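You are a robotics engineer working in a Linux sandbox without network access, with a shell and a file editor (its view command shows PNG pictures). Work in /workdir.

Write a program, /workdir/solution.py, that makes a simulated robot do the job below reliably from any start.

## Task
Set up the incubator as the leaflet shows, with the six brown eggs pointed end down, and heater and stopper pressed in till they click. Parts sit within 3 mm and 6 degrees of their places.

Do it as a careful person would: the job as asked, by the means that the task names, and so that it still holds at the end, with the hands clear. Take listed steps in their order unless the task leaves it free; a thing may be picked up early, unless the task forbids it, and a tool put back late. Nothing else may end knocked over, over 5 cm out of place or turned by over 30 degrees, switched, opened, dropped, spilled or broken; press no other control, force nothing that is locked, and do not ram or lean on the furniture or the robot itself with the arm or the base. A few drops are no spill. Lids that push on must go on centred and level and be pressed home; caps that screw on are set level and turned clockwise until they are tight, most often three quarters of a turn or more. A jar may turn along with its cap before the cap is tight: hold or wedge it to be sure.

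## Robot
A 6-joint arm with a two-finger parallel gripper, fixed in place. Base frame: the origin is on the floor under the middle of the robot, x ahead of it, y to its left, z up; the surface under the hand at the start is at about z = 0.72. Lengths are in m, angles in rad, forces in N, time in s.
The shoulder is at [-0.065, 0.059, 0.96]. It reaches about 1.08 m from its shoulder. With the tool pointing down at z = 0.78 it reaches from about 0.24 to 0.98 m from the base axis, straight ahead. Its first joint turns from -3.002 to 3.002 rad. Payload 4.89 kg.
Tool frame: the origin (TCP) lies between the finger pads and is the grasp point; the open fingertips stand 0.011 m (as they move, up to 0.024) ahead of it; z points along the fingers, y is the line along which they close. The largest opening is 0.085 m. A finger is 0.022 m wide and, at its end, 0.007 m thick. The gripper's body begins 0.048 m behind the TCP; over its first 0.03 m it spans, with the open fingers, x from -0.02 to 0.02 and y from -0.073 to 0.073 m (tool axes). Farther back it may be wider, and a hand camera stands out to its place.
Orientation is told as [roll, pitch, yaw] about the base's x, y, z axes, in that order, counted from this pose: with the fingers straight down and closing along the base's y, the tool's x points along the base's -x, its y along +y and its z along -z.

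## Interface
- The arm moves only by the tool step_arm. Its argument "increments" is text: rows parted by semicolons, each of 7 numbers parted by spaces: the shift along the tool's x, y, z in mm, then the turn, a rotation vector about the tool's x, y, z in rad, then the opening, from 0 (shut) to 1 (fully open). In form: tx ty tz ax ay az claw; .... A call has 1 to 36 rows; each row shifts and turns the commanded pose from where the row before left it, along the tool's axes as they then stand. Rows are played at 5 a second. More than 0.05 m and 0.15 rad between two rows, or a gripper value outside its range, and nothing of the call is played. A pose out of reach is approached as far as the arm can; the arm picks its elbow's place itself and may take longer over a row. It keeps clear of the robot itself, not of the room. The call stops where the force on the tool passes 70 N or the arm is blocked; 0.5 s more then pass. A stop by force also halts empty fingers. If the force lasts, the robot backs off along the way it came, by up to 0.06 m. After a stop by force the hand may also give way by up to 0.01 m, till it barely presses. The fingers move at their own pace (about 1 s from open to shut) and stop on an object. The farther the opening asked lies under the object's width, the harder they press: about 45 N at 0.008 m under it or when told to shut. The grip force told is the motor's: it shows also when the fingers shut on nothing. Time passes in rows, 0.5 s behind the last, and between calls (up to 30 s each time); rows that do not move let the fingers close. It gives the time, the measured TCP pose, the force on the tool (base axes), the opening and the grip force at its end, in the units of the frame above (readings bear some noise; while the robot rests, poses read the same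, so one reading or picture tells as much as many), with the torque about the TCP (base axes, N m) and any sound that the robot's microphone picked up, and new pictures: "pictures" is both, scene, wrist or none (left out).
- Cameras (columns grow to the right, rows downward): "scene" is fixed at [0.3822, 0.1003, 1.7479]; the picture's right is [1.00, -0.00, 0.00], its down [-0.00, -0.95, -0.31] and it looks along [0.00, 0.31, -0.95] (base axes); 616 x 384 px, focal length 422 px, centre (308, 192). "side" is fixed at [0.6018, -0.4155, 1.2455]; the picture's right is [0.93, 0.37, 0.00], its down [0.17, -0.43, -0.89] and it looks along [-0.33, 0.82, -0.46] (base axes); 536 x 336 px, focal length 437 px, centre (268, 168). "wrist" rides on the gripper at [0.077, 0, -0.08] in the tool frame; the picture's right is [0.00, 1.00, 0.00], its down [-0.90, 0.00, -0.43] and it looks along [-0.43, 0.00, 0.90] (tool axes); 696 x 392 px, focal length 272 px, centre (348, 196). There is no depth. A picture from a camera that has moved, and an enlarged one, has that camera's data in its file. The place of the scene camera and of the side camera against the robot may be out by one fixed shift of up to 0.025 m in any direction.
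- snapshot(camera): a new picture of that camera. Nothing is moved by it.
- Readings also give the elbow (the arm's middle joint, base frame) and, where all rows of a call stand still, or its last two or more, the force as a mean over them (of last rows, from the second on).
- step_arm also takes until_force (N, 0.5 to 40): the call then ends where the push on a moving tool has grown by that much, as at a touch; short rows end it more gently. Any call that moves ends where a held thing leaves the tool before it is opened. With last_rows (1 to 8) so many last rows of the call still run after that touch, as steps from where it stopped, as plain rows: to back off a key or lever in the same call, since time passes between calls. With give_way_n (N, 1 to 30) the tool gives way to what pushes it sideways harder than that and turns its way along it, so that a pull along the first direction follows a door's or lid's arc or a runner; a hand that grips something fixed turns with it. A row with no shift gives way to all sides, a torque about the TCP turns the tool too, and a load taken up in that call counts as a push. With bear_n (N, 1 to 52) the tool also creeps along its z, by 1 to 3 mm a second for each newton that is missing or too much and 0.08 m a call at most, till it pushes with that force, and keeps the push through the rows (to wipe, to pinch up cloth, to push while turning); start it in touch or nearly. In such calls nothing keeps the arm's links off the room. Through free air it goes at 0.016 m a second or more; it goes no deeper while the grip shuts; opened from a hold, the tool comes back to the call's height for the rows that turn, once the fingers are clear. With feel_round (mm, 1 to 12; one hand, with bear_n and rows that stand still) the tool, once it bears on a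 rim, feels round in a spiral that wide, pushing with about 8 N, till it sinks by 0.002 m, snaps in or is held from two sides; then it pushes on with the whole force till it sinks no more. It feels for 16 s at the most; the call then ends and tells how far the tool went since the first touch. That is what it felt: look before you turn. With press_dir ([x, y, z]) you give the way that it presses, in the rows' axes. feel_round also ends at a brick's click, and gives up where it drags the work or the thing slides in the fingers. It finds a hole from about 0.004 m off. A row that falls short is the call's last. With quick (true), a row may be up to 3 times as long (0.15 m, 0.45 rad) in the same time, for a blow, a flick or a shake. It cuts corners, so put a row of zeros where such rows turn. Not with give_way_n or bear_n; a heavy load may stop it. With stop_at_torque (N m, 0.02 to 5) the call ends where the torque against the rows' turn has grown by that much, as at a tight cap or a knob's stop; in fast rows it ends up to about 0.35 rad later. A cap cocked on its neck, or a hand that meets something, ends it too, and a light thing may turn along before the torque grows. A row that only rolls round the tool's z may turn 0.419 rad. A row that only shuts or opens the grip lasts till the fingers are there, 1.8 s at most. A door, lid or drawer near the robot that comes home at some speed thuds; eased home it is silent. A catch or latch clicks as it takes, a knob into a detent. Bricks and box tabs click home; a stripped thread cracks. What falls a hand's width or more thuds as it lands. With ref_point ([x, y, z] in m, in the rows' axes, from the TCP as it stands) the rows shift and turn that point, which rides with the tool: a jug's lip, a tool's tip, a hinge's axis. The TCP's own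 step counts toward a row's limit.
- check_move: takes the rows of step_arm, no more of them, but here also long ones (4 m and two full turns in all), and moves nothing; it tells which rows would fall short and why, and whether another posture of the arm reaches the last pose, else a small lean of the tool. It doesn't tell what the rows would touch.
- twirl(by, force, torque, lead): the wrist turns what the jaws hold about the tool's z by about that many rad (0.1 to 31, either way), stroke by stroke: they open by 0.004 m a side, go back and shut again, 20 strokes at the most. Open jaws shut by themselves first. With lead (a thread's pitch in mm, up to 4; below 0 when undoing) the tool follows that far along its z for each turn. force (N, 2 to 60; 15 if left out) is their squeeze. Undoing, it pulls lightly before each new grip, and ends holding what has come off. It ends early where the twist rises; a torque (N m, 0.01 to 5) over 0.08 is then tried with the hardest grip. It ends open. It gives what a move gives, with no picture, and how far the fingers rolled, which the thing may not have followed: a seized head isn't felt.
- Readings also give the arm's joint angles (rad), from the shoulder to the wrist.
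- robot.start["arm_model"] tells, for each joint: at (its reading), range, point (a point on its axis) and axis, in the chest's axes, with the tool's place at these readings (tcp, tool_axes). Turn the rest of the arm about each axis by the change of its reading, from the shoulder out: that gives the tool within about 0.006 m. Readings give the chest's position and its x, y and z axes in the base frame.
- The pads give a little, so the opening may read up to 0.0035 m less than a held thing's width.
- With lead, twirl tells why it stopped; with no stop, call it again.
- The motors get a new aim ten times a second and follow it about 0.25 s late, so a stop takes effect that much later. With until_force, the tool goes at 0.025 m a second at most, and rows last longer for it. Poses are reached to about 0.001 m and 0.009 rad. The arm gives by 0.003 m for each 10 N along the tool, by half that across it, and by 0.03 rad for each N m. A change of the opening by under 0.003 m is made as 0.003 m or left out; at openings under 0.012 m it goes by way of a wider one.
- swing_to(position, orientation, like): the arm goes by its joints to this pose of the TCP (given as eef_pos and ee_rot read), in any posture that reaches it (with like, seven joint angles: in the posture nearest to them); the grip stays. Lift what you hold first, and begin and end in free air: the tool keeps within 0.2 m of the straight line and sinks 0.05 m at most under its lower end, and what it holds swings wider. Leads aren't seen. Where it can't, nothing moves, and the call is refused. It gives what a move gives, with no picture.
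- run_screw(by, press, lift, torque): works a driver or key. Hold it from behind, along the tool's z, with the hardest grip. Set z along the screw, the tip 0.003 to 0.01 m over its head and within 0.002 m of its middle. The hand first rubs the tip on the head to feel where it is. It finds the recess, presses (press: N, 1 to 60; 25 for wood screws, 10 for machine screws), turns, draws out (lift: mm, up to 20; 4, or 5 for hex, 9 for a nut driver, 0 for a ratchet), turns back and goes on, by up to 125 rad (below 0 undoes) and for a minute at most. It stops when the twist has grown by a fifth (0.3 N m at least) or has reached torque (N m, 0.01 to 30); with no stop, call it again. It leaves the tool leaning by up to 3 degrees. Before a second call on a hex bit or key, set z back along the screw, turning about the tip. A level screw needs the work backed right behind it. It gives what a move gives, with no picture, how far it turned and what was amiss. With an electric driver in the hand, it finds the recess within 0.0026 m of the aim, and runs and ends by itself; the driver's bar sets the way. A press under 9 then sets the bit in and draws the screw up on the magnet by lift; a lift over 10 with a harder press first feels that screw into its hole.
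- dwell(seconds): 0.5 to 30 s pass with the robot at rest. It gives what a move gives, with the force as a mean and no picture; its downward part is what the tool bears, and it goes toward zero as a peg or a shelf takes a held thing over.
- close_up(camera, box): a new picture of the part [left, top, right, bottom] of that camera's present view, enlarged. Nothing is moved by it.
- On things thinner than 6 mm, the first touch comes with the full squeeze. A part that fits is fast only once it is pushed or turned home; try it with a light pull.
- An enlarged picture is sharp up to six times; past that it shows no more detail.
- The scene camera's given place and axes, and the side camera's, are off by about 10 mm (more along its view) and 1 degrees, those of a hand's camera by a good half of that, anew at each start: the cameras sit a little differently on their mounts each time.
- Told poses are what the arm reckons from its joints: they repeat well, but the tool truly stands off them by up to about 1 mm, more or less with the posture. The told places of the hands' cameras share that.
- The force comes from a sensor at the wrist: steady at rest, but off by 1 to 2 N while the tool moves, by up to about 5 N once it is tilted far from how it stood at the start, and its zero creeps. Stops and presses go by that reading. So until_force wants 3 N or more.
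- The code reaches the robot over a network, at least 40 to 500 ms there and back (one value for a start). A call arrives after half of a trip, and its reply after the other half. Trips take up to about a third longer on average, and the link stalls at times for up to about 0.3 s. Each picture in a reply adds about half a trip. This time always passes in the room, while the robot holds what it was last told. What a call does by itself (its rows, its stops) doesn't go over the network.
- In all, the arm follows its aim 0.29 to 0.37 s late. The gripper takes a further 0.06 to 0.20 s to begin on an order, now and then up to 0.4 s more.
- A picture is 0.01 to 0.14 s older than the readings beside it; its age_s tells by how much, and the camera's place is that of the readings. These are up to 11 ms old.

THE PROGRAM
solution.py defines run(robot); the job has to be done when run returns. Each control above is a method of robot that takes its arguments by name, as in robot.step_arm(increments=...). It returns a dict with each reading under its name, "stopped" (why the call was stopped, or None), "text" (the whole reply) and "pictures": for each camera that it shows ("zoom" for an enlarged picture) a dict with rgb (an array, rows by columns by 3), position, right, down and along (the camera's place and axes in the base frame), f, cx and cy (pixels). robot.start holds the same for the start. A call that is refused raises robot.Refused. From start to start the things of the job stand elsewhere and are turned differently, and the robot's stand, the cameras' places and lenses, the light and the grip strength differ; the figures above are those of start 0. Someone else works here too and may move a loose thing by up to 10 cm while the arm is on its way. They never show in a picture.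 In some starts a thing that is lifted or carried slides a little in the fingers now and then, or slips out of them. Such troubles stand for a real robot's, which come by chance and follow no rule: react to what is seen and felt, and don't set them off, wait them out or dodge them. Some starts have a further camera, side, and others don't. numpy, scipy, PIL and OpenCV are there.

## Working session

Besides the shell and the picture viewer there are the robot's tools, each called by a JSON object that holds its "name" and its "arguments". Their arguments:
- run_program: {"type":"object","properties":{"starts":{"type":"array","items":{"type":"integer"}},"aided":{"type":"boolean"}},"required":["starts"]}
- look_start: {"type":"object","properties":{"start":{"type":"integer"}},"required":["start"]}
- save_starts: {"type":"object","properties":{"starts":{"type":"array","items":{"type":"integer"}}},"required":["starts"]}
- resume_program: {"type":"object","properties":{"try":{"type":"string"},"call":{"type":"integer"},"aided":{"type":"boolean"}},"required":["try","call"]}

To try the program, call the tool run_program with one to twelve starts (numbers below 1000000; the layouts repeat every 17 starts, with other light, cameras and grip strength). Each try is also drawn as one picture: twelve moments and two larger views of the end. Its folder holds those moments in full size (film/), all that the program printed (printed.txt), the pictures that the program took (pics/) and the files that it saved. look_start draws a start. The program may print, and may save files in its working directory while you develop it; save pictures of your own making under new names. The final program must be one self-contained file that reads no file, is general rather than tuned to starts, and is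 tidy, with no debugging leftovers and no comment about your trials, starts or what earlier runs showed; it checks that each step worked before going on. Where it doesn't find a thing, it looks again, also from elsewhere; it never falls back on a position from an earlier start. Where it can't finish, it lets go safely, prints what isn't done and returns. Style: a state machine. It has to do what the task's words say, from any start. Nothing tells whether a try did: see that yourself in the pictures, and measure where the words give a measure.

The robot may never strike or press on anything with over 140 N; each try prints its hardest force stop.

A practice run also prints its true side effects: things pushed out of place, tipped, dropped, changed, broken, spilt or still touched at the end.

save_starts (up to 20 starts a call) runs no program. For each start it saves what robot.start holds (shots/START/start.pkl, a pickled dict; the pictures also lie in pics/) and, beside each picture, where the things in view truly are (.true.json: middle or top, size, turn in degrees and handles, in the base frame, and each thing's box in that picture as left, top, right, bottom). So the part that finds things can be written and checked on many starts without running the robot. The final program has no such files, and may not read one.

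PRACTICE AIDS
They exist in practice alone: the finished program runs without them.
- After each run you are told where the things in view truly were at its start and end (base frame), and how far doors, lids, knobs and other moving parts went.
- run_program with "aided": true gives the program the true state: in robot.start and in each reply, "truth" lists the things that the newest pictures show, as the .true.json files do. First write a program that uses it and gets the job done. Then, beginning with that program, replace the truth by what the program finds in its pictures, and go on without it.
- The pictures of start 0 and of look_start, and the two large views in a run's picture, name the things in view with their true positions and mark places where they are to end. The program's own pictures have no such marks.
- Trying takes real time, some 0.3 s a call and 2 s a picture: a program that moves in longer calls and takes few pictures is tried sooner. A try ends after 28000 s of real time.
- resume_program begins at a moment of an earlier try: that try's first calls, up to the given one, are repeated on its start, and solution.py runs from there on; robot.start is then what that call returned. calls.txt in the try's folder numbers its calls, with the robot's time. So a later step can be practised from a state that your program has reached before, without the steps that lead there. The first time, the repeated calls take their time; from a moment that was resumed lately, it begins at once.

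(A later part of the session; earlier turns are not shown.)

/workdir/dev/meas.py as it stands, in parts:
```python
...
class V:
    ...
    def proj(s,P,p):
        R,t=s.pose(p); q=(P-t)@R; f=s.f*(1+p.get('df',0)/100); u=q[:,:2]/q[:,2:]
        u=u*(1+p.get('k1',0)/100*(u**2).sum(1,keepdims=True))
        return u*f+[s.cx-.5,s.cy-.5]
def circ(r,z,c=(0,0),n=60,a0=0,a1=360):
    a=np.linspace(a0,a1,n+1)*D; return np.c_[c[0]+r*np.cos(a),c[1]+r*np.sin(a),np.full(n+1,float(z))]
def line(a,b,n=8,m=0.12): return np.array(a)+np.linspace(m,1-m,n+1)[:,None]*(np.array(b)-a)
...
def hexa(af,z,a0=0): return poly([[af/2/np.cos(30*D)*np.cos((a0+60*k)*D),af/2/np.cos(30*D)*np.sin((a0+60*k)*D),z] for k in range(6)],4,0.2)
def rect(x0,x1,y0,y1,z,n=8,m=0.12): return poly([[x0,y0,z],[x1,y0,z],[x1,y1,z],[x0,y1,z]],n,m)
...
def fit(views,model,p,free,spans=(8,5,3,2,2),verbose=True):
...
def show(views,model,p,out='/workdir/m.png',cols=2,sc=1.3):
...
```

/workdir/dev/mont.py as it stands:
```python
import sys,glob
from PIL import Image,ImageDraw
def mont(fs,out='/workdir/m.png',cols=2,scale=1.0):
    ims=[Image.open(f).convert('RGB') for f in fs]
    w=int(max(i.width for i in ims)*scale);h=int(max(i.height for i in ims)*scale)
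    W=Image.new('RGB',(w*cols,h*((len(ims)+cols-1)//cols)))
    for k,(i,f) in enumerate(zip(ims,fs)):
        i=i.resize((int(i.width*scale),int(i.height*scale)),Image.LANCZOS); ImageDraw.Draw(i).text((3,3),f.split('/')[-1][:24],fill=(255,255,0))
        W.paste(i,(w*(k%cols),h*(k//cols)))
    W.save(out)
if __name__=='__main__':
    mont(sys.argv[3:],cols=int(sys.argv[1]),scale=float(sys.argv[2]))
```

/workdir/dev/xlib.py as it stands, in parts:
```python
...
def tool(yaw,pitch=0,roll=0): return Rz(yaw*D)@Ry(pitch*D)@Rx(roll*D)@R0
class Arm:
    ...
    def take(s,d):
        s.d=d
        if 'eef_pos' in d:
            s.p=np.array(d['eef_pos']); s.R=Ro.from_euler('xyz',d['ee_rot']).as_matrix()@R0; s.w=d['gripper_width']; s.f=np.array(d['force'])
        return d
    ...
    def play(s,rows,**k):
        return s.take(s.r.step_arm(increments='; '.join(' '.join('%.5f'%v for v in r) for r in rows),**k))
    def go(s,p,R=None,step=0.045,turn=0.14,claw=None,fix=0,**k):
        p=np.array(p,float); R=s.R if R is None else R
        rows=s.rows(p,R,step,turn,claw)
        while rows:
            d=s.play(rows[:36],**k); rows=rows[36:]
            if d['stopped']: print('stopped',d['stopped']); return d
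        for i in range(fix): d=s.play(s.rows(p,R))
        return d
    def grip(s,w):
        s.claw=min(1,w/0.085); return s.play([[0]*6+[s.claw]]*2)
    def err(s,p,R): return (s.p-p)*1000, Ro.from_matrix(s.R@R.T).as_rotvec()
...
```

View /workdir/m.png

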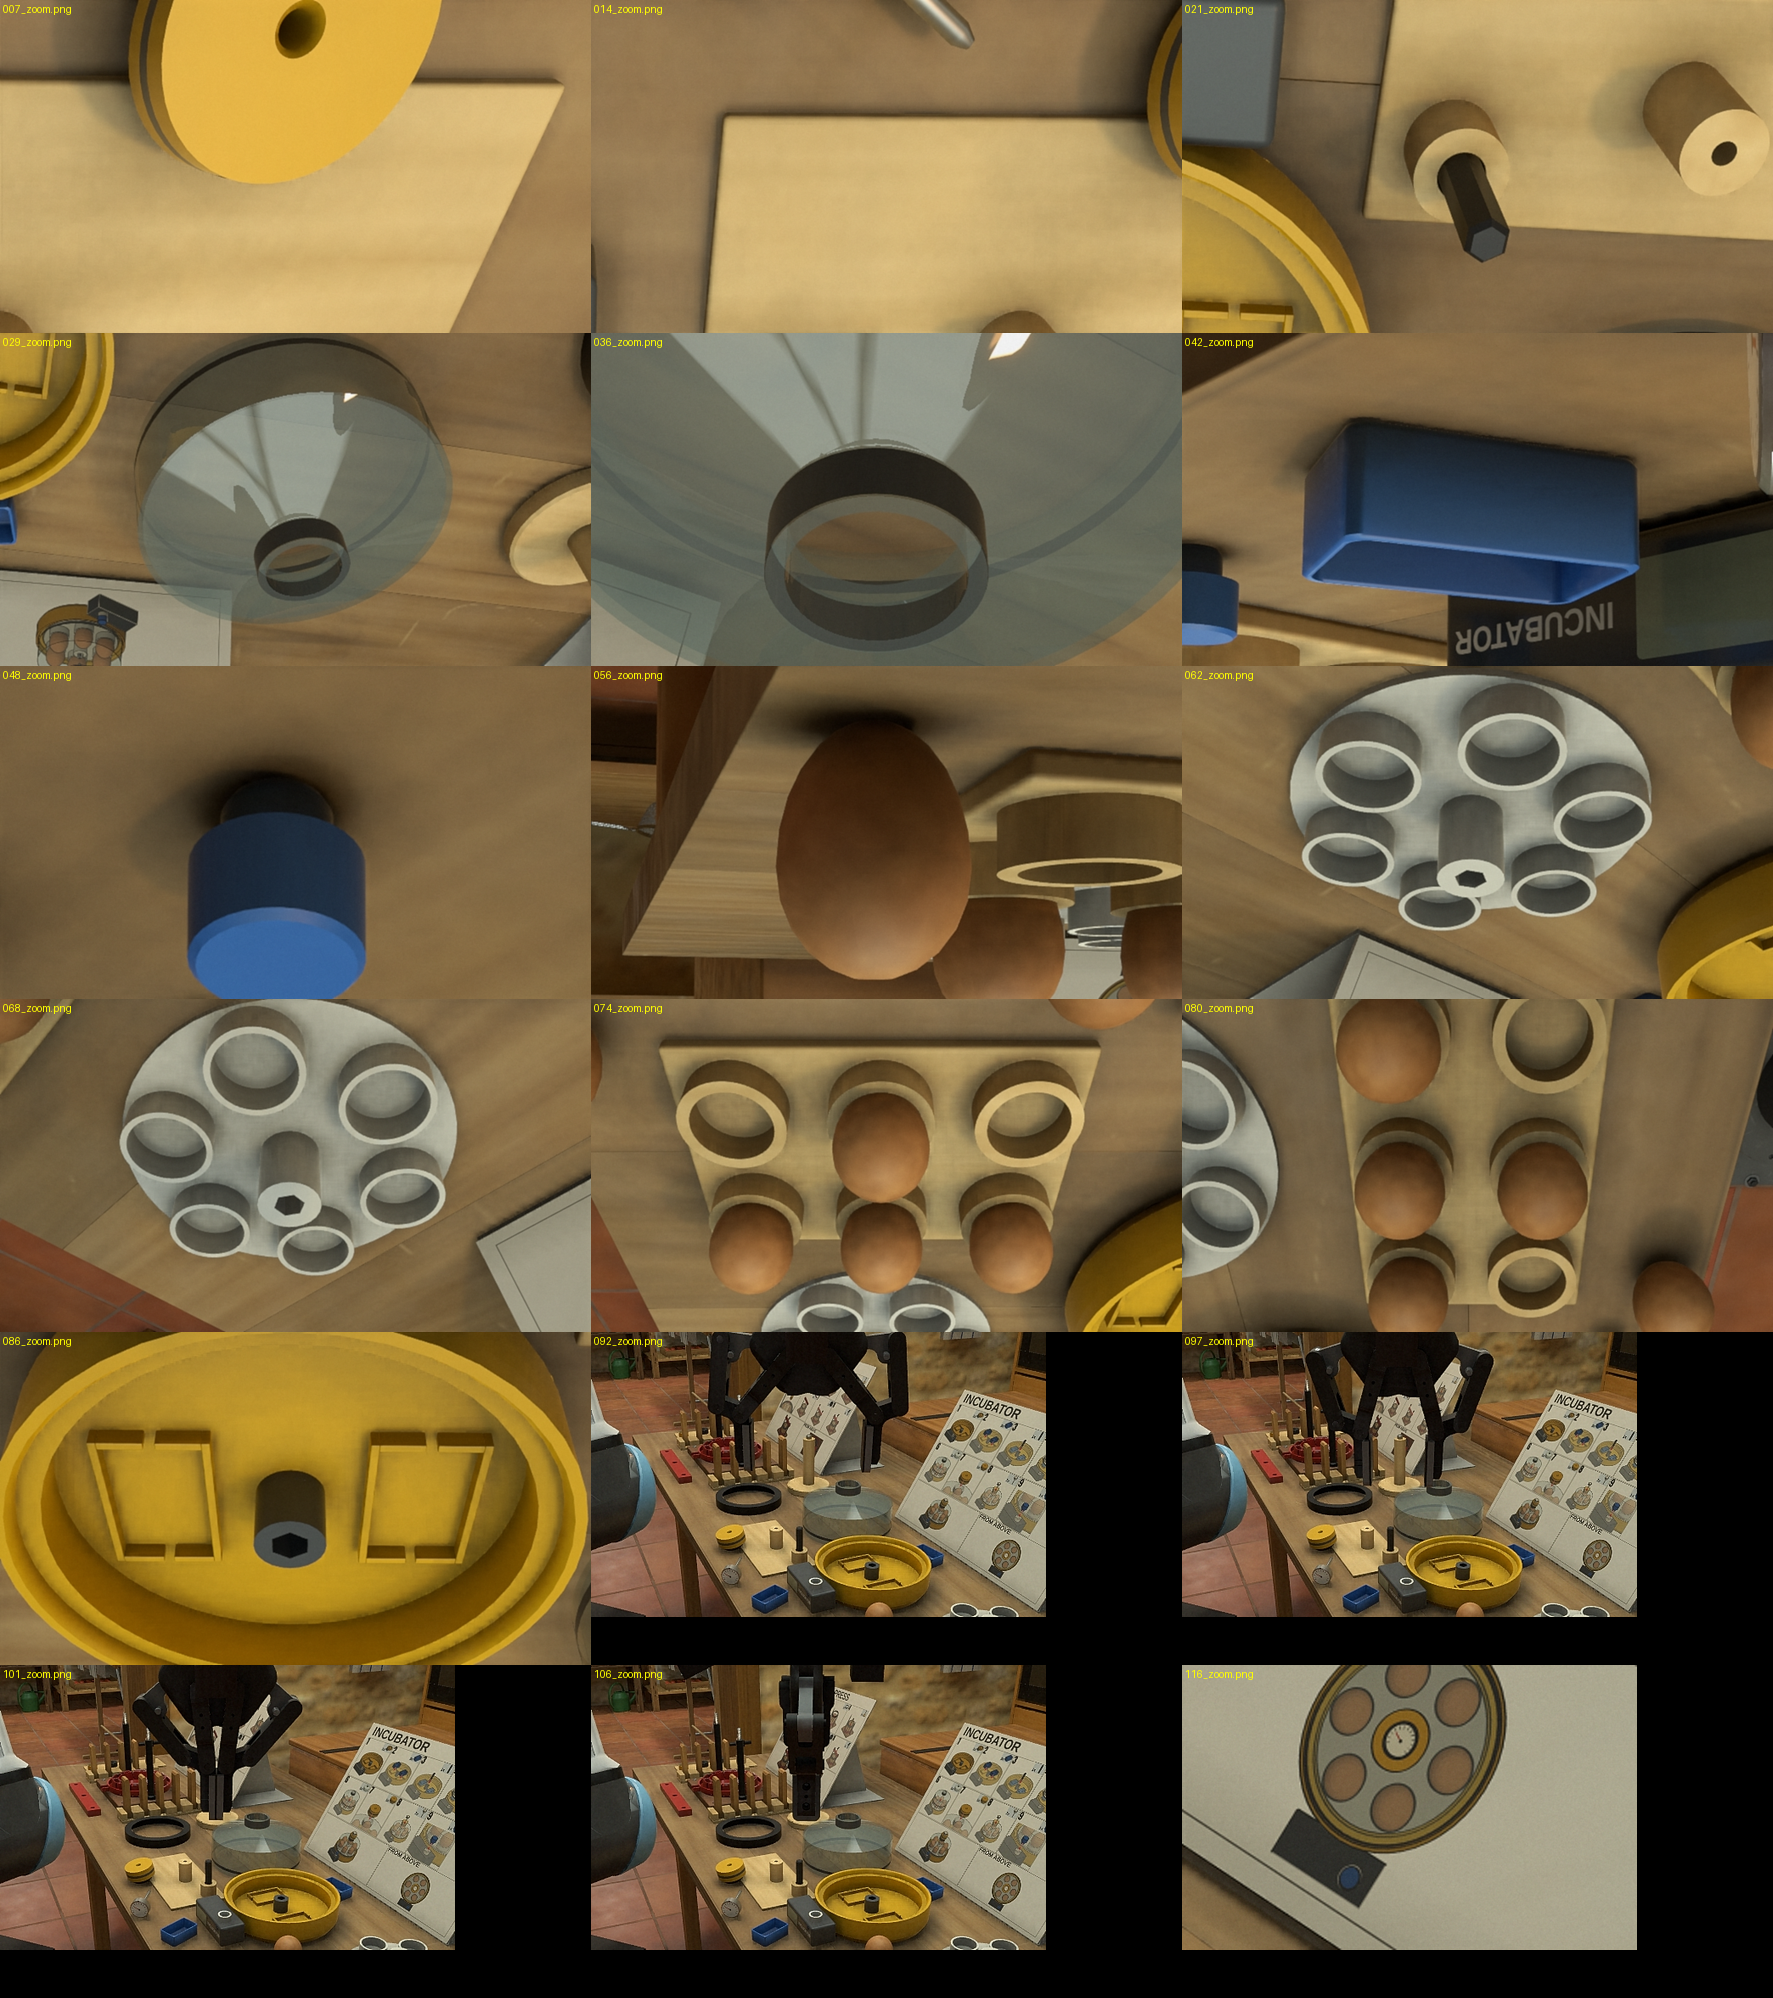

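```bash
cd /workdir; cat >> dev/meas.py <<'E'
def sides(r1,z1,r2,z2,eye,c=(0,0),n=6,m=.15):
    e=eye-[c[0],c[1],0]; rho=np.hypot(e[0],e[1]); ph=np.arctan2(e[1],e[0]); k=(r2-r1)/(z2-z1); d=np.arccos(np.clip((r1+(e[2]-z1)*k)/rho,-1,1))
    return [(line([c[0]+r1*np.cos(a),c[1]+r1*np.sin(a),z1],[c[0]+r2*np.cos(a),c[1]+r2*np.sin(a),z2],n,m),0) for a in(ph+d,ph-d)]
def near(r,z,eye,c=(0,0),w=70,n=14,far=False):
    ph=np.degrees(np.arctan2(eye[1]-c[1],eye[0]-c[0]))+180*far; return circ(r,z,c,n,ph-w,ph+w)
def egg(p,eye):
    t=np.linspace(0,np.pi,400); r=p['a']*np.sin(t)*(1-p['k']*np.cos(t))*(1+p['k2']*np.cos(t)**2); z=-p['b']*np.cos(t)
    be=np.unwrap(np.arctan2(np.gradient(z),np.gradient(r)))
    v=eye/np.linalg.norm(eye); e1=np.cross(v,[.3,.9,.1]); e1/=np.linalg.norm(e1); e2=np.cross(v,e1); ps=np.linspace(0,2*np.pi,61)
    e=np.cos(ps)[:,None]*e1+np.sin(ps)[:,None]*e2; sg=np.zeros(61)
    for i in range(4):
        n=np.sqrt(1-sg**2)[:,None]*e+sg[:,None]*v; b=np.arccos(-n[:,2]); h=np.hypot(n[:,0],n[:,1])+1e-9; rr=np.interp(b,be,r)
        P=np.c_[rr*n[:,0]/h,rr*n[:,1]/h,np.interp(b,be,z)]; sg=(P*n).sum(1)/np.linalg.norm(eye)
    return [(P,0)]
E
cat > t.py <<'E'
import sys; sys.path.insert(0,'dev')
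from meas import *
import pickle
p0=pickle.load(open('p0.pkl','rb')); cal={k:p0[k] for k in 'cx cy cz ca cb cc'.split()}
A=lambda n:V(f'runs/004_start0/pics/{n:03d}_zoom.png'); B=lambda n:V(f'runs/007_start0/pics/{n:03d}_zoom.png')
ims=[]
def sh(vs,m,p):
    show(vs,m,p,out='o.png',cols=len(vs),sc=.85); ims.append(cv2.imread('o.png'))
def base(p,eye):
    cs=[(circ(p['hr'],p['hz'],n=30),0),(circ(p['R'],p['H'],n=90),1),(circ(p['R2'],p['H'],n=90),-1),(circ(p['R3'],p['H3'],n=90),-1),(near(p['hr'],p['fz'],eye),0),(near(p['R3'],p['fz'],eye,far=True,w=40),0)]
    return cs
p=dict(p0,fz=14); p=fit([B(86)],base,p,'ox oy oz',spans=(5,3)); p=fit([B(86)],base,p,'fz',spans=(8,3))
def carrier(p,eye):
    cs=[(circ(p['hr'],40,n=30),1)]+[(c,-1) for c in hexa(p['af'],40,30)]+[(circ(p['R'],p['dz'],n=60),1)]
    for k in range(6):
        c=p['pr']*np.cos(k*60*D),p['pr']*np.sin(k*60*D); cs+=[(circ(p['ro'],p['rz'],c,24),1),(circ(p['ri'],p['rz'],c,24),-1)]
    return cs
vs=[A(31),A(34),B(62),B(68)]
p=dict(cal,ox=602.7,oy=357.5,oz=718.5,ow=-46,hr=14,af=12.5,R=83,dz=4,pr=60,ro=21,ri=18,rz=18)
p=fit(vs,carrier,p,'ox oy oz ow hr af R dz pr ro ri rz',spans=(10,8,5,3,2,2)); sh(vs[:3],carrier,p)
def stand(p,eye):
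    cs=[]
    for c in [(-66,-33),(66,-33)]: cs+=[(circ(p['ro'],24,c,24),1),(circ(p['ri'],24,c,24),-1)]
    return cs
p=fit([B(74),B(80)],stand,dict(cal,ox=471,oy=231.5,oz=718.5,ow=-45,ro=23,ri=18),'ox oy oz ow ro ri',spans=(10,6,3,2))
p=dict(cal,ox=517.7,oy=89.5,oz=745.7,a=20.7,b=27.2,k=.1,k2=0); p=fit([B(56)],egg,p,'ox oy oz a k k2',spans=(12,8,4,3))
p=fit([B(56)],egg,dict(p,ox=517.7,oy=89.5,k2=0),'ox oz a b k',spans=(12,8,4,3)); pe=p
q=fit([A(59)],egg,dict(p,ox=338.7,oy=207.5),'ox oy a',spans=(12,8,4,3))
def dome(p,eye):
    cs=[(circ(p['ro'],100,n=40),0),(circ(p['ri'],100,n=40),0)]
    if np.hypot(*eye[:2])>60: cs+=[(near(p['ro'],p['cz0'],eye),0),(near(p['R'],p['b0'],eye,w=40),0),(near(p['R'],p['b1'],eye,w=40),0)]
    return cs+[(circ(p['R'],p['sz'],n=60),0)]
vs=[A(38),B(29),B(36)]
p=dict(cal,ox=281.7,oy=664.5,oz=718.5,ro=26,ri=21,cz0=86,R=93,sz=68,b0=8,b1=13)
p=fit(vs,dome,p,'ox oy oz ro ri cz0 R sz b0 b1',spans=(12,8,4,3,2)); sh(vs,dome,p)
def pot(p,eye):
    return [(c,0) for c in rect(-p['a'],p['a'],-p['b'],p['b'],21)]
def stopper(p,eye):
    cs=[(circ(p['r1'],21,n=30),1),(circ(p['r'],p['z1'],n=30),0)]
    if np.hypot(*eye[:2])>60: cs+=sides(p['r'],p['z0'],p['r'],p['z1'],eye)+[(near(p['r'],p['z0'],eye),0),(near(p['rp'],0,eye,w=50),0)]+sides(p['rp'],0,p['rp'],4,eye)
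    return cs
vs=[A(55),B(48)]
p=dict(cal,ox=316.7,oy=265.5,oz=718.5,r=11,r1=10,z1=20,z0=8,rp=7.5); p=fit(vs,stopper,p,'ox oy oz',spans=(25,15,8)); p=fit(vs,stopper,p,'ox oy oz r r1 z1 z0 rp',spans=(8,5,3,2)); 
show([B(56)],egg,pe,out='o.png',cols=1,sc=.85); e=cv2.imread('o.png'); sh(vs,stopper,p); ims[-1]=np.hstack([ims[-1],e])
def shaft(p,eye): return [(c,1) for c in hexa(p['af'],70,30)]
vs=[A(41),B(21)]; p=dict(cal,ox=248.7,oy=479.5,oz=724.5,ow=-45,af=9.6); p=fit(vs,shaft,p,'ox oy oz ow af',spans=(12,8,5,3,2))
def heater(p,eye): return [(circ(p['r'],32,n=40),1),(circ(p['h'],32,n=20),-1)]
vs=[A(45),B(7)]; p=dict(cal,ox=101,oy=495,oz=721.5,r=28,h=5); p.update({'or':8,'op':-8}); p=fit(vs,heater,p,'ox oy oz or op r h',spans=(30,20,12,8,5,3,2)); 
def thermo(p,eye): return sides(p['r'],p['z0']+1,p['r'],p['z1']-1,eye)+sides(p['s'],4,p['s'],p['z0']-3,eye,n=14)+[(near(p['r'],p['z0'],eye),0),(near(p['r'],p['z1'],eye),0),(line([-1,0,0],[1,0,0],2,0),0)]
q=dict(cal,ox=157.7-36*np.sin(11*D),oy=397.5+36*np.cos(11*D),oz=735.5,ow=11,r=17,s=3,z0=58,z1=72); q['or']=90
q=fit([A(48)],thermo,q,'ox oy ow',spans=(12,8,5)); q=fit([A(48)],thermo,q,'ox oy ow r s z0 z1',spans=(8,5,3))
show([A(48)],thermo,q,out='o.png',cols=1,sc=.85); e=cv2.imread('o.png'); sh(vs,heater,p); ims[-1]=np.hstack([ims[-1],e])
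cv2.imwrite('m.png',np.vstack(ims))
E
python3 t.py
```

```text
med 0.26 ox=392.83(0.03) oy=461.33(0.03) oz=718.54(0.03)
med 0.24 fz=14.08(0.04)
med 0.24 ox=603.64(0.02) oy=357.45(0.01) oz=720.33(0.03) ow=-45.89(0.01) hr=15.04(0.03) af=12.42(0.05) R=83.08(0.03) dz=3.97(0.06) pr=60.02(0.02) ro=21.60(0.01) ri=18.54(0.02) rz=19.94(0.04)
med 0.17 ox=471.74(0.03) oy=231.52(0.03) oz=720.70(0.05) ow=-45.14(0.02) ro=24.05(0.03) ri=18.52(0.03)
med 0.21 ox=514.41(0.20) oy=83.25(0.36) oz=748.46(0.06) a=20.20(0.05) k=0.10(0.00) k2=0.01(0.01)
med 0.24 ox=518.07(0.03) oz=747.15(0.05) a=20.85(0.03) b=28.08(0.04) k=0.10(0.00)
med 0.12 ox=339.36(0.02) oy=208.06(0.02) a=20.81(0.01)
med 0.29 ox=281.80(0.02) oy=664.39(0.04) oz=720.09(0.05) ro=26.18(0.02) ri=21.54(0.03) cz0=84.53(0.07) R=93.04(0.05) sz=62.24(0.07) b0=10.24(0.15) b1=10.25(0.16)
med 0.28 ox=317.48(0.01) oy=265.45(0.01) oz=719.99(0.01)
med 0.15 ox=317.49(0.01) oy=265.45(0.01) oz=720.07(0.02) r=11.00(0.01) r1=10.02(0.01) z1=19.92(0.03) z0=7.83(0.03) rp=7.02(0.03)
med 0.15 ox=248.42(0.02) oy=479.81(0.02) oz=726.65(0.13) ow=-45.52(0.81) af=9.10(0.03)
med 0.11 ox=100.58(0.13) oy=495.17(0.11) oz=724.72(0.07) or=8.03(0.21) op=-7.99(0.25) r=28.00(0.02) h=5.04(0.02)
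med 0.90 ox=148.05(0.10) oy=433.22(0.05) ow=13.72(0.10)
med 0.13 ox=149.24(1.55) oy=436.74(7.68) ow=11.18(0.13) r=16.01(0.10) s=1.98(0.03) z0=62.79(7.83) z1=75.10(7.83)
```

View /workdir/m.png

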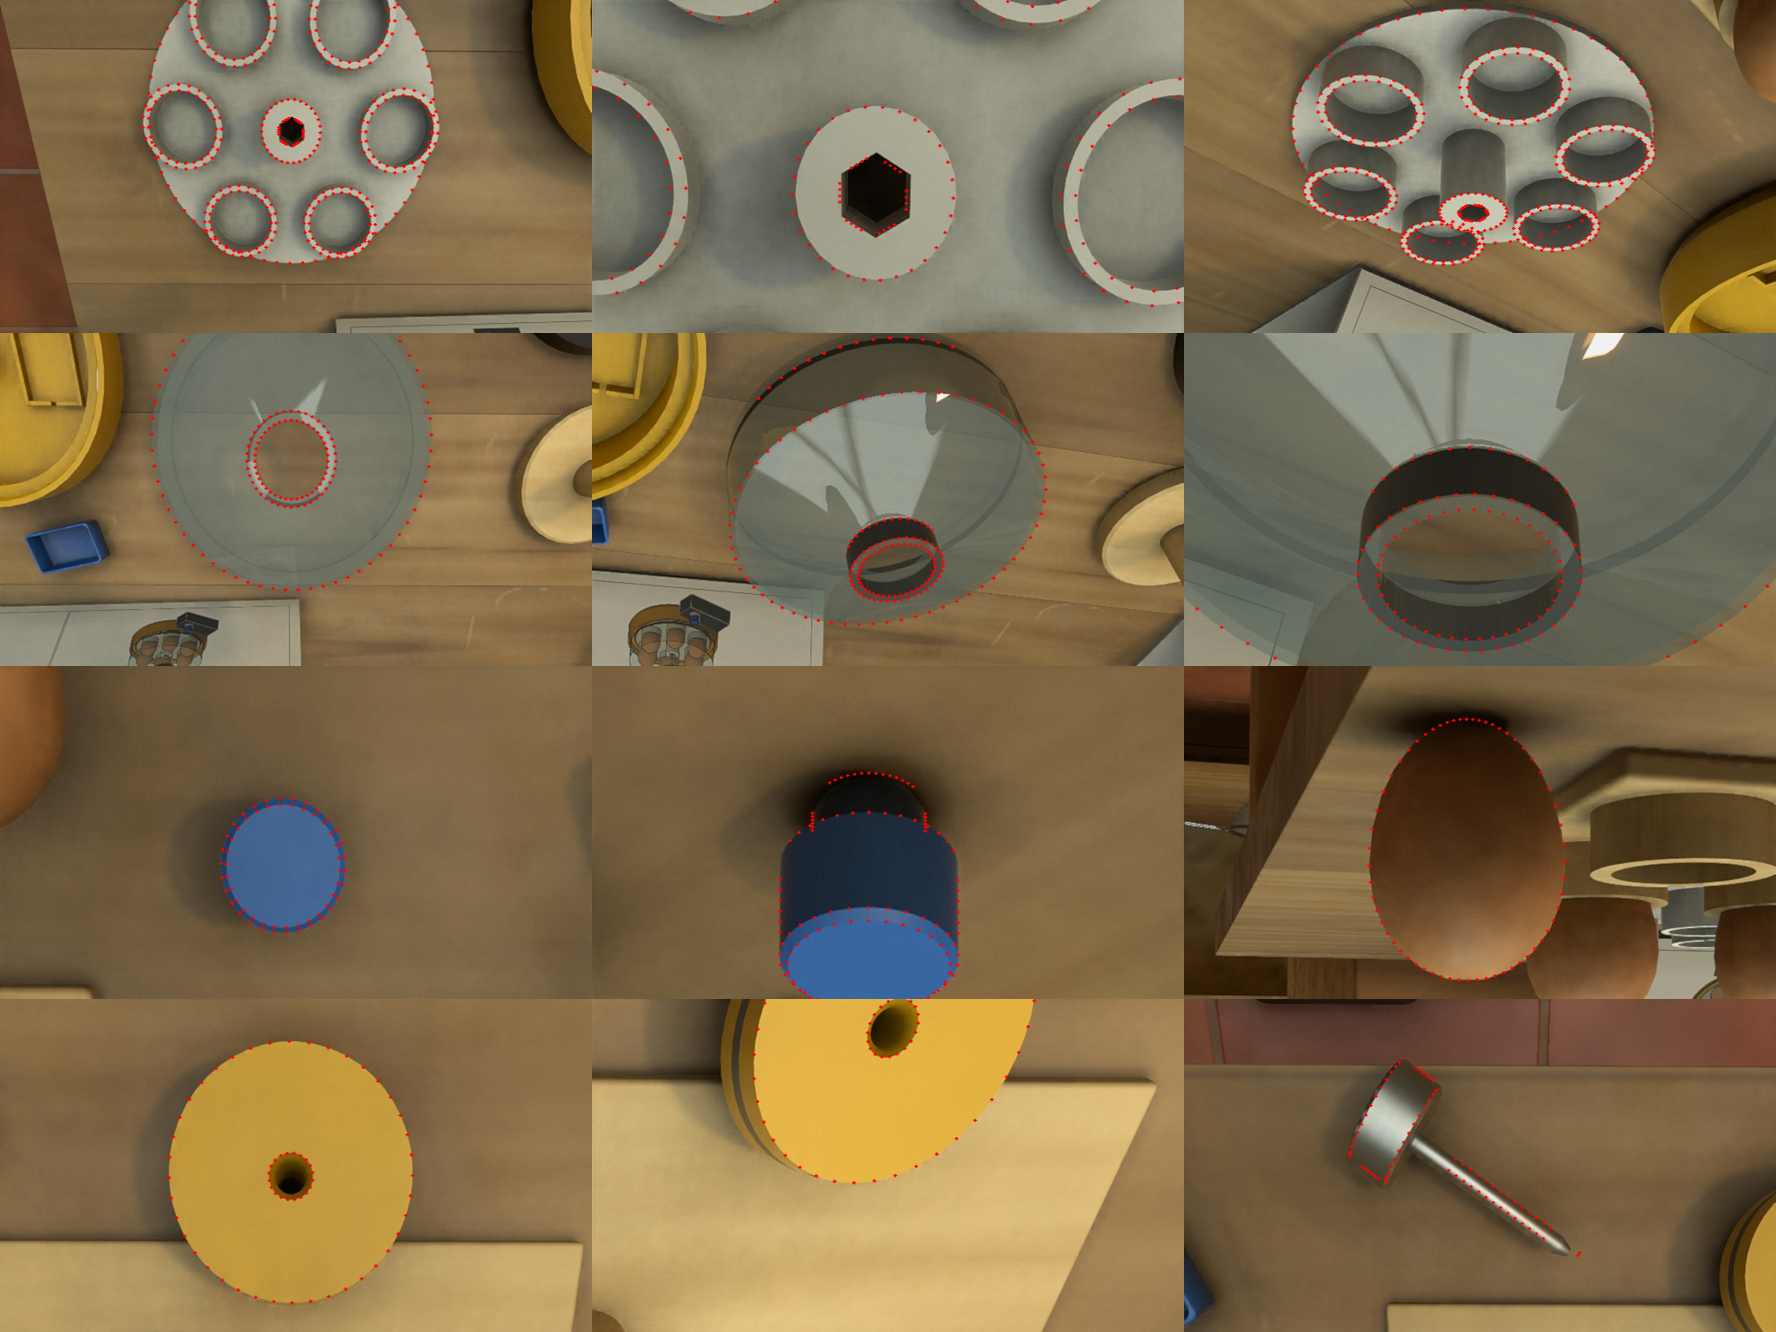

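```bash
cd /workdir
cat > t.py <<'E'
import sys; sys.path.insert(0,'dev')
from meas import *
out=[]
for n,yaw,ax in [(92,110.07,1),(97,110.07,1),(101,110.07,1),(106,20.07,0)]:
    v=V(f'runs/007_start0/pics/{n:03d}_zoom.png'); R=Ro.from_euler('z',yaw,degrees=True).as_matrix()@np.diag([-1,1,-1])
    s=2.2; a,z=np.meshgrid(np.arange(-105,105,1/s),np.arange(-130,50,1/s)); P=np.zeros(a.shape+(3,)); P[...,ax]=a; P[...,2]=z
    uv=v.proj(P.reshape(-1,3)@R.T+[450,0,1100],{}).reshape(a.shape+(2,)).astype(np.float32)
    im=cv2.remap(v.rgb,uv[...,0],uv[...,1],cv2.INTER_CUBIC); im=(255*(im/255.)**.6).astype(np.uint8)
    for g in range(-100,101,20): cv2.line(im,(int((g+105)*s),0),(int((g+105)*s),999),(0,255,255) if g else (255,0,0),1)
    for g in range(-120,41,20): cv2.line(im,(0,int((g+130)*s)),(999,int((g+130)*s)),(0,255,255) if g else (255,0,0),1)
    out.append(im)
cv2.imwrite('m.png',np.hstack(out)[:,:,::-1])
E
python3 t.py
```

```text
(no output)
```

View /workdir/m.png

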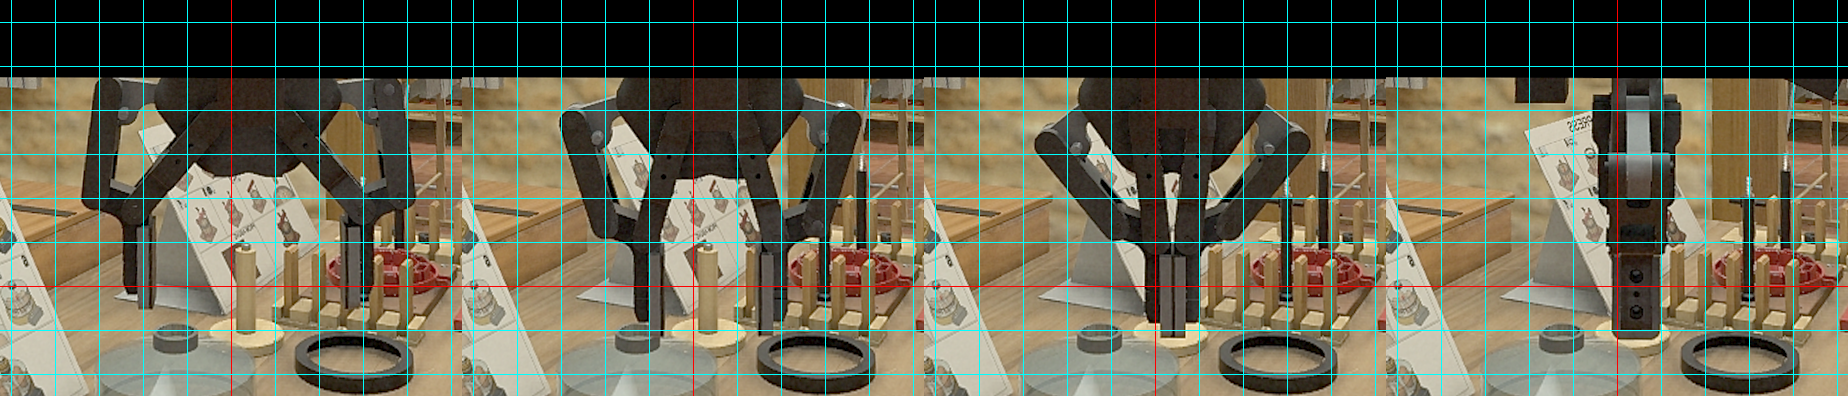

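```bash
cd /workdir
cat > dev/x4.py <<'E'
def run(robot):
    a=Arm(robot)
    p=np.array([0.40,0.27,0.85]);R=tool(45)
    def pr(t,d): print(t,*a.err(p,R),d['time'],d['force'],d['stopped'])
    d=a.go(p+[0,0,.1],R); d=a.go(p,R); pr('go',d)
    for i in range(3): pr('zero',a.play([[0]*6+[1]]))
    for i in range(5): pr('+.3x',a.play([[.3,0,0,0,0,0,1]]))
    for i in range(5): pr('-.3x',a.play([[-.3,0,0,0,0,0,1]]))
    for i in range(3): pr('+.002rx',a.play([[0,0,0,.002,0,0,1]]))
    for i in range(3): pr('-.002rx',a.play([[0,0,0,-.002,0,0,1]]))
    for i in range(5): pr('fix',a.go(p,R))
    pr('dwell',a.take(robot.dwell(seconds=1)))
    a.grip(0)
    p=np.array([0.372,0.285,0.744]); a.go(p+[0,0,0.012],R,fix=1)
    for step in (0.5,1,3):
        d=a.play([[0,0,step,0,0,0,0]]*36,until_force=4); pr('touch%g'%step,d)
        pr('zero',a.play([[0]*7]*2)); pr('zero',a.play([[0]*7]*2))
        pr('+1',a.play([[0,0,1,0,0,0,0]])); pr('+1',a.play([[0,0,1,0,0,0,0]]))
        a.go(p+[0,0,0.012],R)
    print(d['text'])
    d=a.play([[0,0,1,0,0,0,0]]*36,until_force=40); pr('40',d); pr('+1',a.play([[0,0,1,0,0,0,0]])); pr('+1',a.play([[0,0,1,0,0,0,0]]))
    a.go(p+[0,0,0.002],R); d=a.play([[0]*7]*10,bear_n=50); pr('bear',d); print(d['text']); pr('zero',a.play([[0]*7]*2))
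    a.go(p+[0,0,0.1],R)
E
cat dev/xlib.py dev/x4.py > solution.py
```

```text
(no output)
```

{"name": "run_program", "arguments": {"starts": [0], "aided": true}}

```text
start 0: the program ran to its end; ended at 79 s after 55 calls; force stops 0; side effects: none; picture: runs/008_start0/film.png
truly, at the start (base frame, m): incubator base middle [0.38, 0.448, 0.744], turned -45.0 degrees; blue water pot middle [0.257, 0.331, 0.73], turned 159.0 degrees; blue water pot middle [0.469, 0.581, 0.73], turned -123.0 degrees; stem thermometer middle [0.159, 0.398, 0.737], turned 11.0 degrees; brown egg middle [0.34, 0.208, 0.747], turned 118.0 degrees; brown egg middle [0.449, 0.302, 0.755], turned -45.0 degrees; clear dome middle [0.283, 0.665, 0.77], turned -45.0 degrees; brown egg middle [0.496, 0.255, 0.755], turned -45.0 degrees; brown egg middle [0.519, 0.09, 0.747], turned 28.0 degrees; white egg carrier middle [0.604, 0.358, 0.74], turned -46.0 degrees; brown egg middle [0.542, 0.209, 0.755], turned -45.0 degrees; black drive shaft middle [0.25, 0.48, 0.761], turned -45.0 degrees; brown egg middle [0.449, 0.209, 0.755], turned -45.0 degrees; yellow heater middle [0.1, 0.493, 0.739], turned -11.0 degrees; blue filler stopper middle [0.318, 0.266, 0.73], turned -126.0 degrees; incubator parts board middle [0.17, 0.52, 0.743], turned -45.0 degrees
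truly, at the end (base frame, m): incubator base middle [0.38, 0.448, 0.744], turned -45.0 degrees; blue water pot middle [0.257, 0.331, 0.73], turned 159.0 degrees; blue water pot middle [0.469, 0.581, 0.73], turned -123.0 degrees; stem thermometer middle [0.159, 0.398, 0.737], turned 11.0 degrees; brown egg middle [0.34, 0.208, 0.747], turned 118.0 degrees; brown egg middle [0.449, 0.302, 0.755], turned -45.0 degrees; clear dome middle [0.283, 0.665, 0.77], turned -45.0 degrees; brown egg middle [0.496, 0.255, 0.755], turned -45.0 degrees; brown egg middle [0.519, 0.09, 0.747], turned 28.0 degrees; white egg carrier middle [0.604, 0.358, 0.74], turned -46.0 degrees; brown egg middle [0.542, 0.209, 0.755], turned -45.0 degrees; black drive shaft middle [0.25, 0.48, 0.761], turned -45.0 degrees; brown egg middle [0.449, 0.209, 0.755], turned -45.0 degrees; yellow heater middle [0.1, 0.493, 0.739], turned -11.0 degrees; blue filler stopper middle [0.318, 0.266, 0.73], turned -126.0 degrees; wooden egg stand middle [0.472, 0.232, 0.732], turned -45.0 degrees
 force on the tool changed by as much as was asked; the commanded pose now lies on the row's line, as far along as the tool got
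zero [-0.6  0.1  0.2] [-0.0007 -0.0064 -0.0004] 52.4 [-0.1, 0.2, 1.1] None
zero [-0.6  0.1  0.2] [-0.0007 -0.0064 -0.0004] 53.7 [-0.5, 0.1, 1.2] None
+1 [-0.6  0.1  0.1] [-0.0021 -0.0049 -0.0004] 54.7 [-1.0, 0.0, 3.5] None
+1 [-0.6  0.1  0.1] [-0.0014 -0.0042 -0.0004] 55.8 [-1.6, -0.1, 6.6] None
touch3 [0.4 0.2 0.4] [-0.0007  0.0035 -0.0004] 58.6 [0.0, -0.2, 1.2] stopped in row 6: the force on the tool changed by as much as was asked; the commanded pose now lies on the row's line, as far along as the tool got
zero [0.3 0.2 0.4] [-0.0007  0.0035 -0.0004] 59.9 [0.1, -0.3, 0.6] None
zero [0.3 0.2 0.4] [-0.0007  0.0035 -0.0004] 61.1 [-0.3, -0.5, 0.6] None
+1 [0.3 0.1 0.4] [-0.0007  0.0035 -0.0004] 62.1 [-0.6, -0.7, 3.3] None
+1 [0.3 0.1 0.3] [ 0.      0.0028 -0.0004] 63.2 [-1.6, -1.1, 6.1] None
time: 58.6
eef_pos: [0.3724, 0.2852, 0.7444]
ee_rot: [0.002, 0.003, 0.785]
force: [0.0, -0.2, 1.2]
wrist_torque: [0.09, -0.05, -0.01]
gripper_width: 0.0
finger_force: 29.8
joint angles: [0.417, 0.391, 0.0, 2.386, 2.772, 1.571, -0.368]
elbow: [0.2051, 0.072, 1.3529]
joints allow a turn about the tool's z of: [3.316, -2.618]
chest position: [-0.0, 0.0001, 0.96]
chest axes: [[1.0, 0.0, 0.0], [0.0, 1.0, 0.0], [0.0, 0.0, 1.0]]
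stopped in row 6: the force on the tool changed by as much as was asked; the commanded pose now lies on the row's line, as far along as the tool got
40 [0.2 0.  0.3] [ 0.0021  0.0007 -0.0004] 69.9 [1.1, 0.0, 1.5] stopped in row 25: the force on the tool changed by as much as was asked; the commanded pose now lies on the row's line, as far along as the tool got
+1 [-0.1 -0.1  0.3] [ 0.0007 -0.0007 -0.0004] 71.0 [-0.1, -0.9, 3.4] None
+1 [-0.1 -0.1  0.3] [ 0.0007 -0.0007 -0.0004] 72.0 [-0.6, -0.8, 6.2] None
bear [-0.1 -0.1  0.2] [ 0.0007 -0.0007 -0.0004] 75.9 [-8.7, -4.0, 49.6] None
time: 75.9
eef_pos: [0.3719, 0.2849, 0.7442]
ee_rot: [0.0, -0.001, 0.785]
force: [-8.7, -4.0, 49.6]
mean force: [-7.46, -3.67, 42.69]
wrist_torque: [-0.1, 0.29, -0.01]
gripper_width: 0.0
finger_force: 29.1
joint angles: [0.417, 0.394, 0.0, 2.388, 2.782, 1.571, -0.368]
elbow: [0.2059, 0.072, 1.352]
joints allow a turn about the tool's z of: [3.316, -2.618]
chest position: [-0.0007, -0.0004, 0.9599]
chest axes: [[1.0, 0.0, 0.0008], [0.0, 1.0, 0.0005], [-0.0008, -0.0005, 1.0]]
zero [-0.1 -0.1  0.2] [ 0.0007 -0.0007 -0.0004] 77.1 [-8.6, -4.2, 49.8] None
```

```bash
cd /workdir; head -c 3500 $(ls -d runs/* | tail -1)/printed.txt
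```

```text
go [ 0.5 -0.1 -0.2] [ 0.      0.0028 -0.0004] 4.2 [0.1, 0.2, 0.6] None
zero [ 0.4 -0.2 -0.1] [ 0.0014  0.0014 -0.0004] 5.2 [0.3, 0.3, 0.9] None
zero [ 0.4 -0.2 -0.1] [ 0.      0.0028 -0.0004] 6.3 [0.1, 0.1, 0.5] None
zero [ 0.4 -0.2 -0.1] [ 0.      0.0028 -0.0004] 7.3 [0.1, 0.1, 0.7] None
+.3x [ 0.4 -0.2 -0.1] [ 0.      0.0028 -0.0004] 8.4 [0.1, 0.3, 0.9] None
+.3x [ 0.4 -0.2 -0.1] [ 0.      0.0028 -0.0004] 9.4 [0.3, 0.0, 0.5] None
+.3x [-0.6  0.   0. ] [ 0.0014  0.0014 -0.0004] 10.4 [0.3, -0.4, 0.5] None
+.3x [-0.3 -1.  -0.2] [ 0.0014  0.0014 -0.0004] 11.5 [0.5, -0.4, 0.5] None
+.3x [-0.3 -0.9 -0.3] [ 0.      0.0028 -0.0004] 12.5 [0.4, 0.0, 0.2] None
-.3x [-0.3 -0.8 -0.3] [ 0.      0.0028 -0.0004] 13.5 [0.5, 0.3, 0.2] None
-.3x [-0.3 -0.8 -0.3] [ 0.      0.0028 -0.0004] 14.6 [0.9, 0.1, -0.1] None
-.3x [-0.3 -0.8 -0.3] [ 0.0014  0.0014 -0.0004] 15.6 [0.7, -0.1, 0.3] None
-.3x [ 0.3  0.  -0.3] [ 0.      0.0028 -0.0004] 16.7 [-0.3, -0.6, 0.7] None
-.3x [ 0.3  0.  -0.2] [ 0.0014  0.0014 -0.0004] 17.7 [0.2, -0.1, 0.7] None
+.002rx [ 0.3  0.  -0.3] [ 0.      0.0028 -0.0004] 18.7 [-0.1, -0.5, 0.7] None
+.002rx [ 0.3  0.  -0.3] [ 0.      0.0028 -0.0004] 19.8 [0.1, -0.3, 0.7] None
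+.002rx [ 0.3 -0.1 -0.2] [-0.     -0.0071 -0.0004] 20.8 [0.4, -0.6, 0.2] None
-.002rx [ 0.2  0.  -0.2] [-0.     -0.0071 -0.0004] 22.0 [0.4, -0.7, 0.0] None
-.002rx [ 0.2  0.  -0.3] [0.0014 0.0014 0.0006] 23.0 [-0.5, -0.8, 0.3] None
-.002rx [ 0.3  0.  -0.2] [0.0007 0.0021 0.0006] 24.0 [0.0, -0.8, 0.1] None
fix [ 0.3  0.  -0.2] [0.0014 0.0014 0.0006] 25.1 [-0.2, -1.1, 0.0] None
fix [ 0.3  0.  -0.2] [0.0014 0.0014 0.0006] 26.1 [0.0, -0.7, 0.2] None
fix [-0.7 -0.2  0.6] [-0.     -0.0071 -0.0004] 27.1 [-0.1, 0.1, 1.0] None
fix [ 0.2 -0.1 -0.4] [-0.      0.0028  0.0006] 28.2 [0.1, -0.4, 0.6] None
fix [ 0.3 -0.1 -0.3] [0.0014 0.0014 0.0006] 29.2 [-0.2, 0.0, 0.4] None
dwell [ 0.3 -0.1 -0.3] [0.0014 0.0014 0.0006] 30.9 [0.2, -0.4, 0.2] None
touch0.5 [ 0.3 -0.1  0.2] [-0.0021  0.0049  0.0006] 42.2 [-0.6, -0.3, 1.0] stopped in row 28: the force on the tool changed by as much as was asked; the commanded pose now lies on the row's line, as far along as the tool got
zero [ 0.3 -0.1  0.2] [-0.0021  0.0049  0.0006] 43.4 [-0.6, -0.3, 1.0] None
zero [ 0.4 -0.1  0.2] [-0.0021  0.0049  0.0006] 44.7 [-0.2, 0.1, 1.1] None
+1 [ 0.3 -0.1  0.2] [-0.0014  0.0042  0.0006] 45.7 [-1.1, -0.4, 3.4] None
+1 [ 0.3 -0.1  0.1] [-0.0014  0.0042  0.0006] 46.7 [-2.1, -1.0, 6.2] None
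touch1 [-0.6  0.1  0.2] [-0.0021 -0.0049 -0.0004] 51.2 [-0.5, -0.1, 1.2] stopped in row 13: the force on the tool changed by as much as was asked; the commanded pose now lies on the row's line, as far along as the tool got
zero [-0.6  0.1  0.2] [-0.0007 -0.0064 -0.0004] 52.4 [-0.1, 0.2, 1.1] None
zero [-0.6  0.1  0.2] [-0.0007 -0.0064 -0.0004] 53.7 [-0.5, 0.1, 1.2] None
+1 [-0.6  0.1  0.1] [-0.0021 -0.0049 -0.0004] 54.7 [-1.0, 0.0, 3.5] None
+1 [-0.6  0.1  0.1] [-0.0014 -0.0042 -0.0004] 55.8 [-1.6, -0.1, 6.6] None
touch3 [0.4 0.2 0.4] [-0.0007  0.0035 -0.0004] 58.6 [0.0, -0.2, 1.2] stopped in row 6: the force on the tool changed by as much as was asked; the commanded pose now lies on the row's line, as far along as the tool got
zero [0.3 0.2 0.4] [-0.0007  0.0035 -0.0004] 59.9 [0.1, -0.3, 0.6] None
zero [0.3 0.2 0.4] [-0.0007  0.0035 -0.0004] 61.1 [-0.3, -0.5, 0.6] None
+1 [0.3 0.1 0.4] [-0.0007  0.0035 -0.0004] 62.1 [-0.6, -0.7, 3.3] None
+1 [0.3 0.1 0.3] [ 0.      0.0028 -0.0004] 63.2 [-1.6, -1.1, 6.1] None
time: 58.6
eef_po
```

{"name": "save_starts", "arguments": {"starts": [19,20,21,22,23,24,25,26,27,28,29,30,31,32,33,36,37,38,39,40]}}

```text
shots/19: start.pkl, pics/000_scene.true.json, pics/000_wrist.true.json, pics/000_side.true.json
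shots/20: start.pkl, pics/000_scene.true.json, pics/000_wrist.true.json, pics/000_side.true.json
shots/21: start.pkl, pics/000_scene.true.json, pics/000_wrist.true.json, pics/000_side.true.json
shots/22: start.pkl, pics/000_scene.true.json, pics/000_wrist.true.json, pics/000_side.true.json
shots/23: start.pkl, pics/000_scene.true.json, pics/000_wrist.true.json, pics/000_side.true.json
shots/24: start.pkl, pics/000_scene.true.json, pics/000_wrist.true.json, pics/000_side.true.json
shots/25: start.pkl, pics/000_scene.true.json, pics/000_wrist.true.json, pics/000_side.true.json
shots/26: start.pkl, pics/000_scene.true.json, pics/000_wrist.true.json, pics/000_side.true.json
shots/27: start.pkl, pics/000_scene.true.json, pics/000_wrist.true.json, pics/000_side.true.json
shots/28: start.pkl, pics/000_scene.true.json, pics/000_wrist.true.json, pics/000_side.true.json
shots/29: start.pkl, pics/000_scene.true.json, pics/000_wrist.true.json, pics/000_side.true.json
shots/30: start.pkl, pics/000_scene.true.json, pics/000_wrist.true.json, pics/000_side.true.json
shots/31: start.pkl, pics/000_scene.true.json, pics/000_wrist.true.json, pics/000_side.true.json
shots/32: start.pkl, pics/000_scene.true.json, pics/000_wrist.true.json, pics/000_side.true.json
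shots/33: start.pkl, pics/000_scene.true.json, pics/000_wrist.true.json, pics/000_side.true.json
shots/36: start.pkl, pics/000_scene.true.json, pics/000_wrist.true.json, pics/000_side.true.json
shots/37: start.pkl, pics/000_scene.true.json, pics/000_wrist.true.json, pics/000_side.true.json
shots/38: start.pkl, pics/000_scene.true.json, pics/000_wrist.true.json, pics/000_side.true.json
shots/39: start.pkl, pics/000_scene.true.json, pics/000_wrist.true.json, pics/000_side.true.json
shots/40: start.pkl, pics/000_scene.true.json, pics/000_wrist.true.json, pics/000_side.true.json
```

```bash
cd /workdir
df -h . | tail -1; cat > t.py <<'E'
import pickle,numpy as np,json,glob,cv2,os
np.set_printoptions(precision=2,suppress=True,linewidth=200)
res={}
for s in sorted(map(int,os.listdir('shots'))):
    d=pickle.load(open(f'shots/{s}/start.pkl','rb')); c=d['pictures']['scene']
    im=c['rgb'].astype(np.float32); L=np.log(cv2.blur(im,(3,3))+4)
    u=L[...,0]-L[...,1]; v=L[...,2]-L[...,1]
    for t in json.load(open(f'shots/{s}/pics/000_scene.true.json'))['things']:
        b=t['box']; w=b[2]-b[0];h=b[3]-b[1]; sl=np.s_[b[1]+h//4:b[3]-h//4,b[0]+w//4:b[2]-w//4]
        res.setdefault(t['name'],[]).append([np.median(a[sl]) for a in(u,v,L[...,1])])
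    if 'side' not in d['pictures']: print(s,'no side')
for k,a in res.items(): print(k,len(a),np.percentile(a,[10,50,90],axis=0).T.ravel())
ims=[]
for s in [0,1,2,4,9,10,12,16,20,24,28,33]:
    d=pickle.load(open(f'shots/{s}/start.pkl','rb')); im=d['pictures']['scene']['rgb'].astype(np.float32); L=np.log(cv2.blur(im,(3,3))+4)
    u=L[...,0]-L[...,1]; v=L[...,2]-L[...,1]
    y=-v-2*u
    ims.append(np.clip(y*255,0,255)[::2,::2])
cv2.imwrite('m.png',np.vstack([np.hstack(ims[i:i+4]) for i in(0,4,8)]))
E
python3 t.py
```

```text
/dev/vda        252G  1.6G   80G   2% /Traceback (most recent call last):
  File "/workdir/t.py", line 9, in <module>
    b=t['box']; w=b[2]-b[0];h=b[3]-b[1]; sl=np.s_[b[1]+h//4:b[3]-h//4,b[0]+w//4:b[2]-w//4]
      ~^^^^^^^
KeyError: 'box'
```

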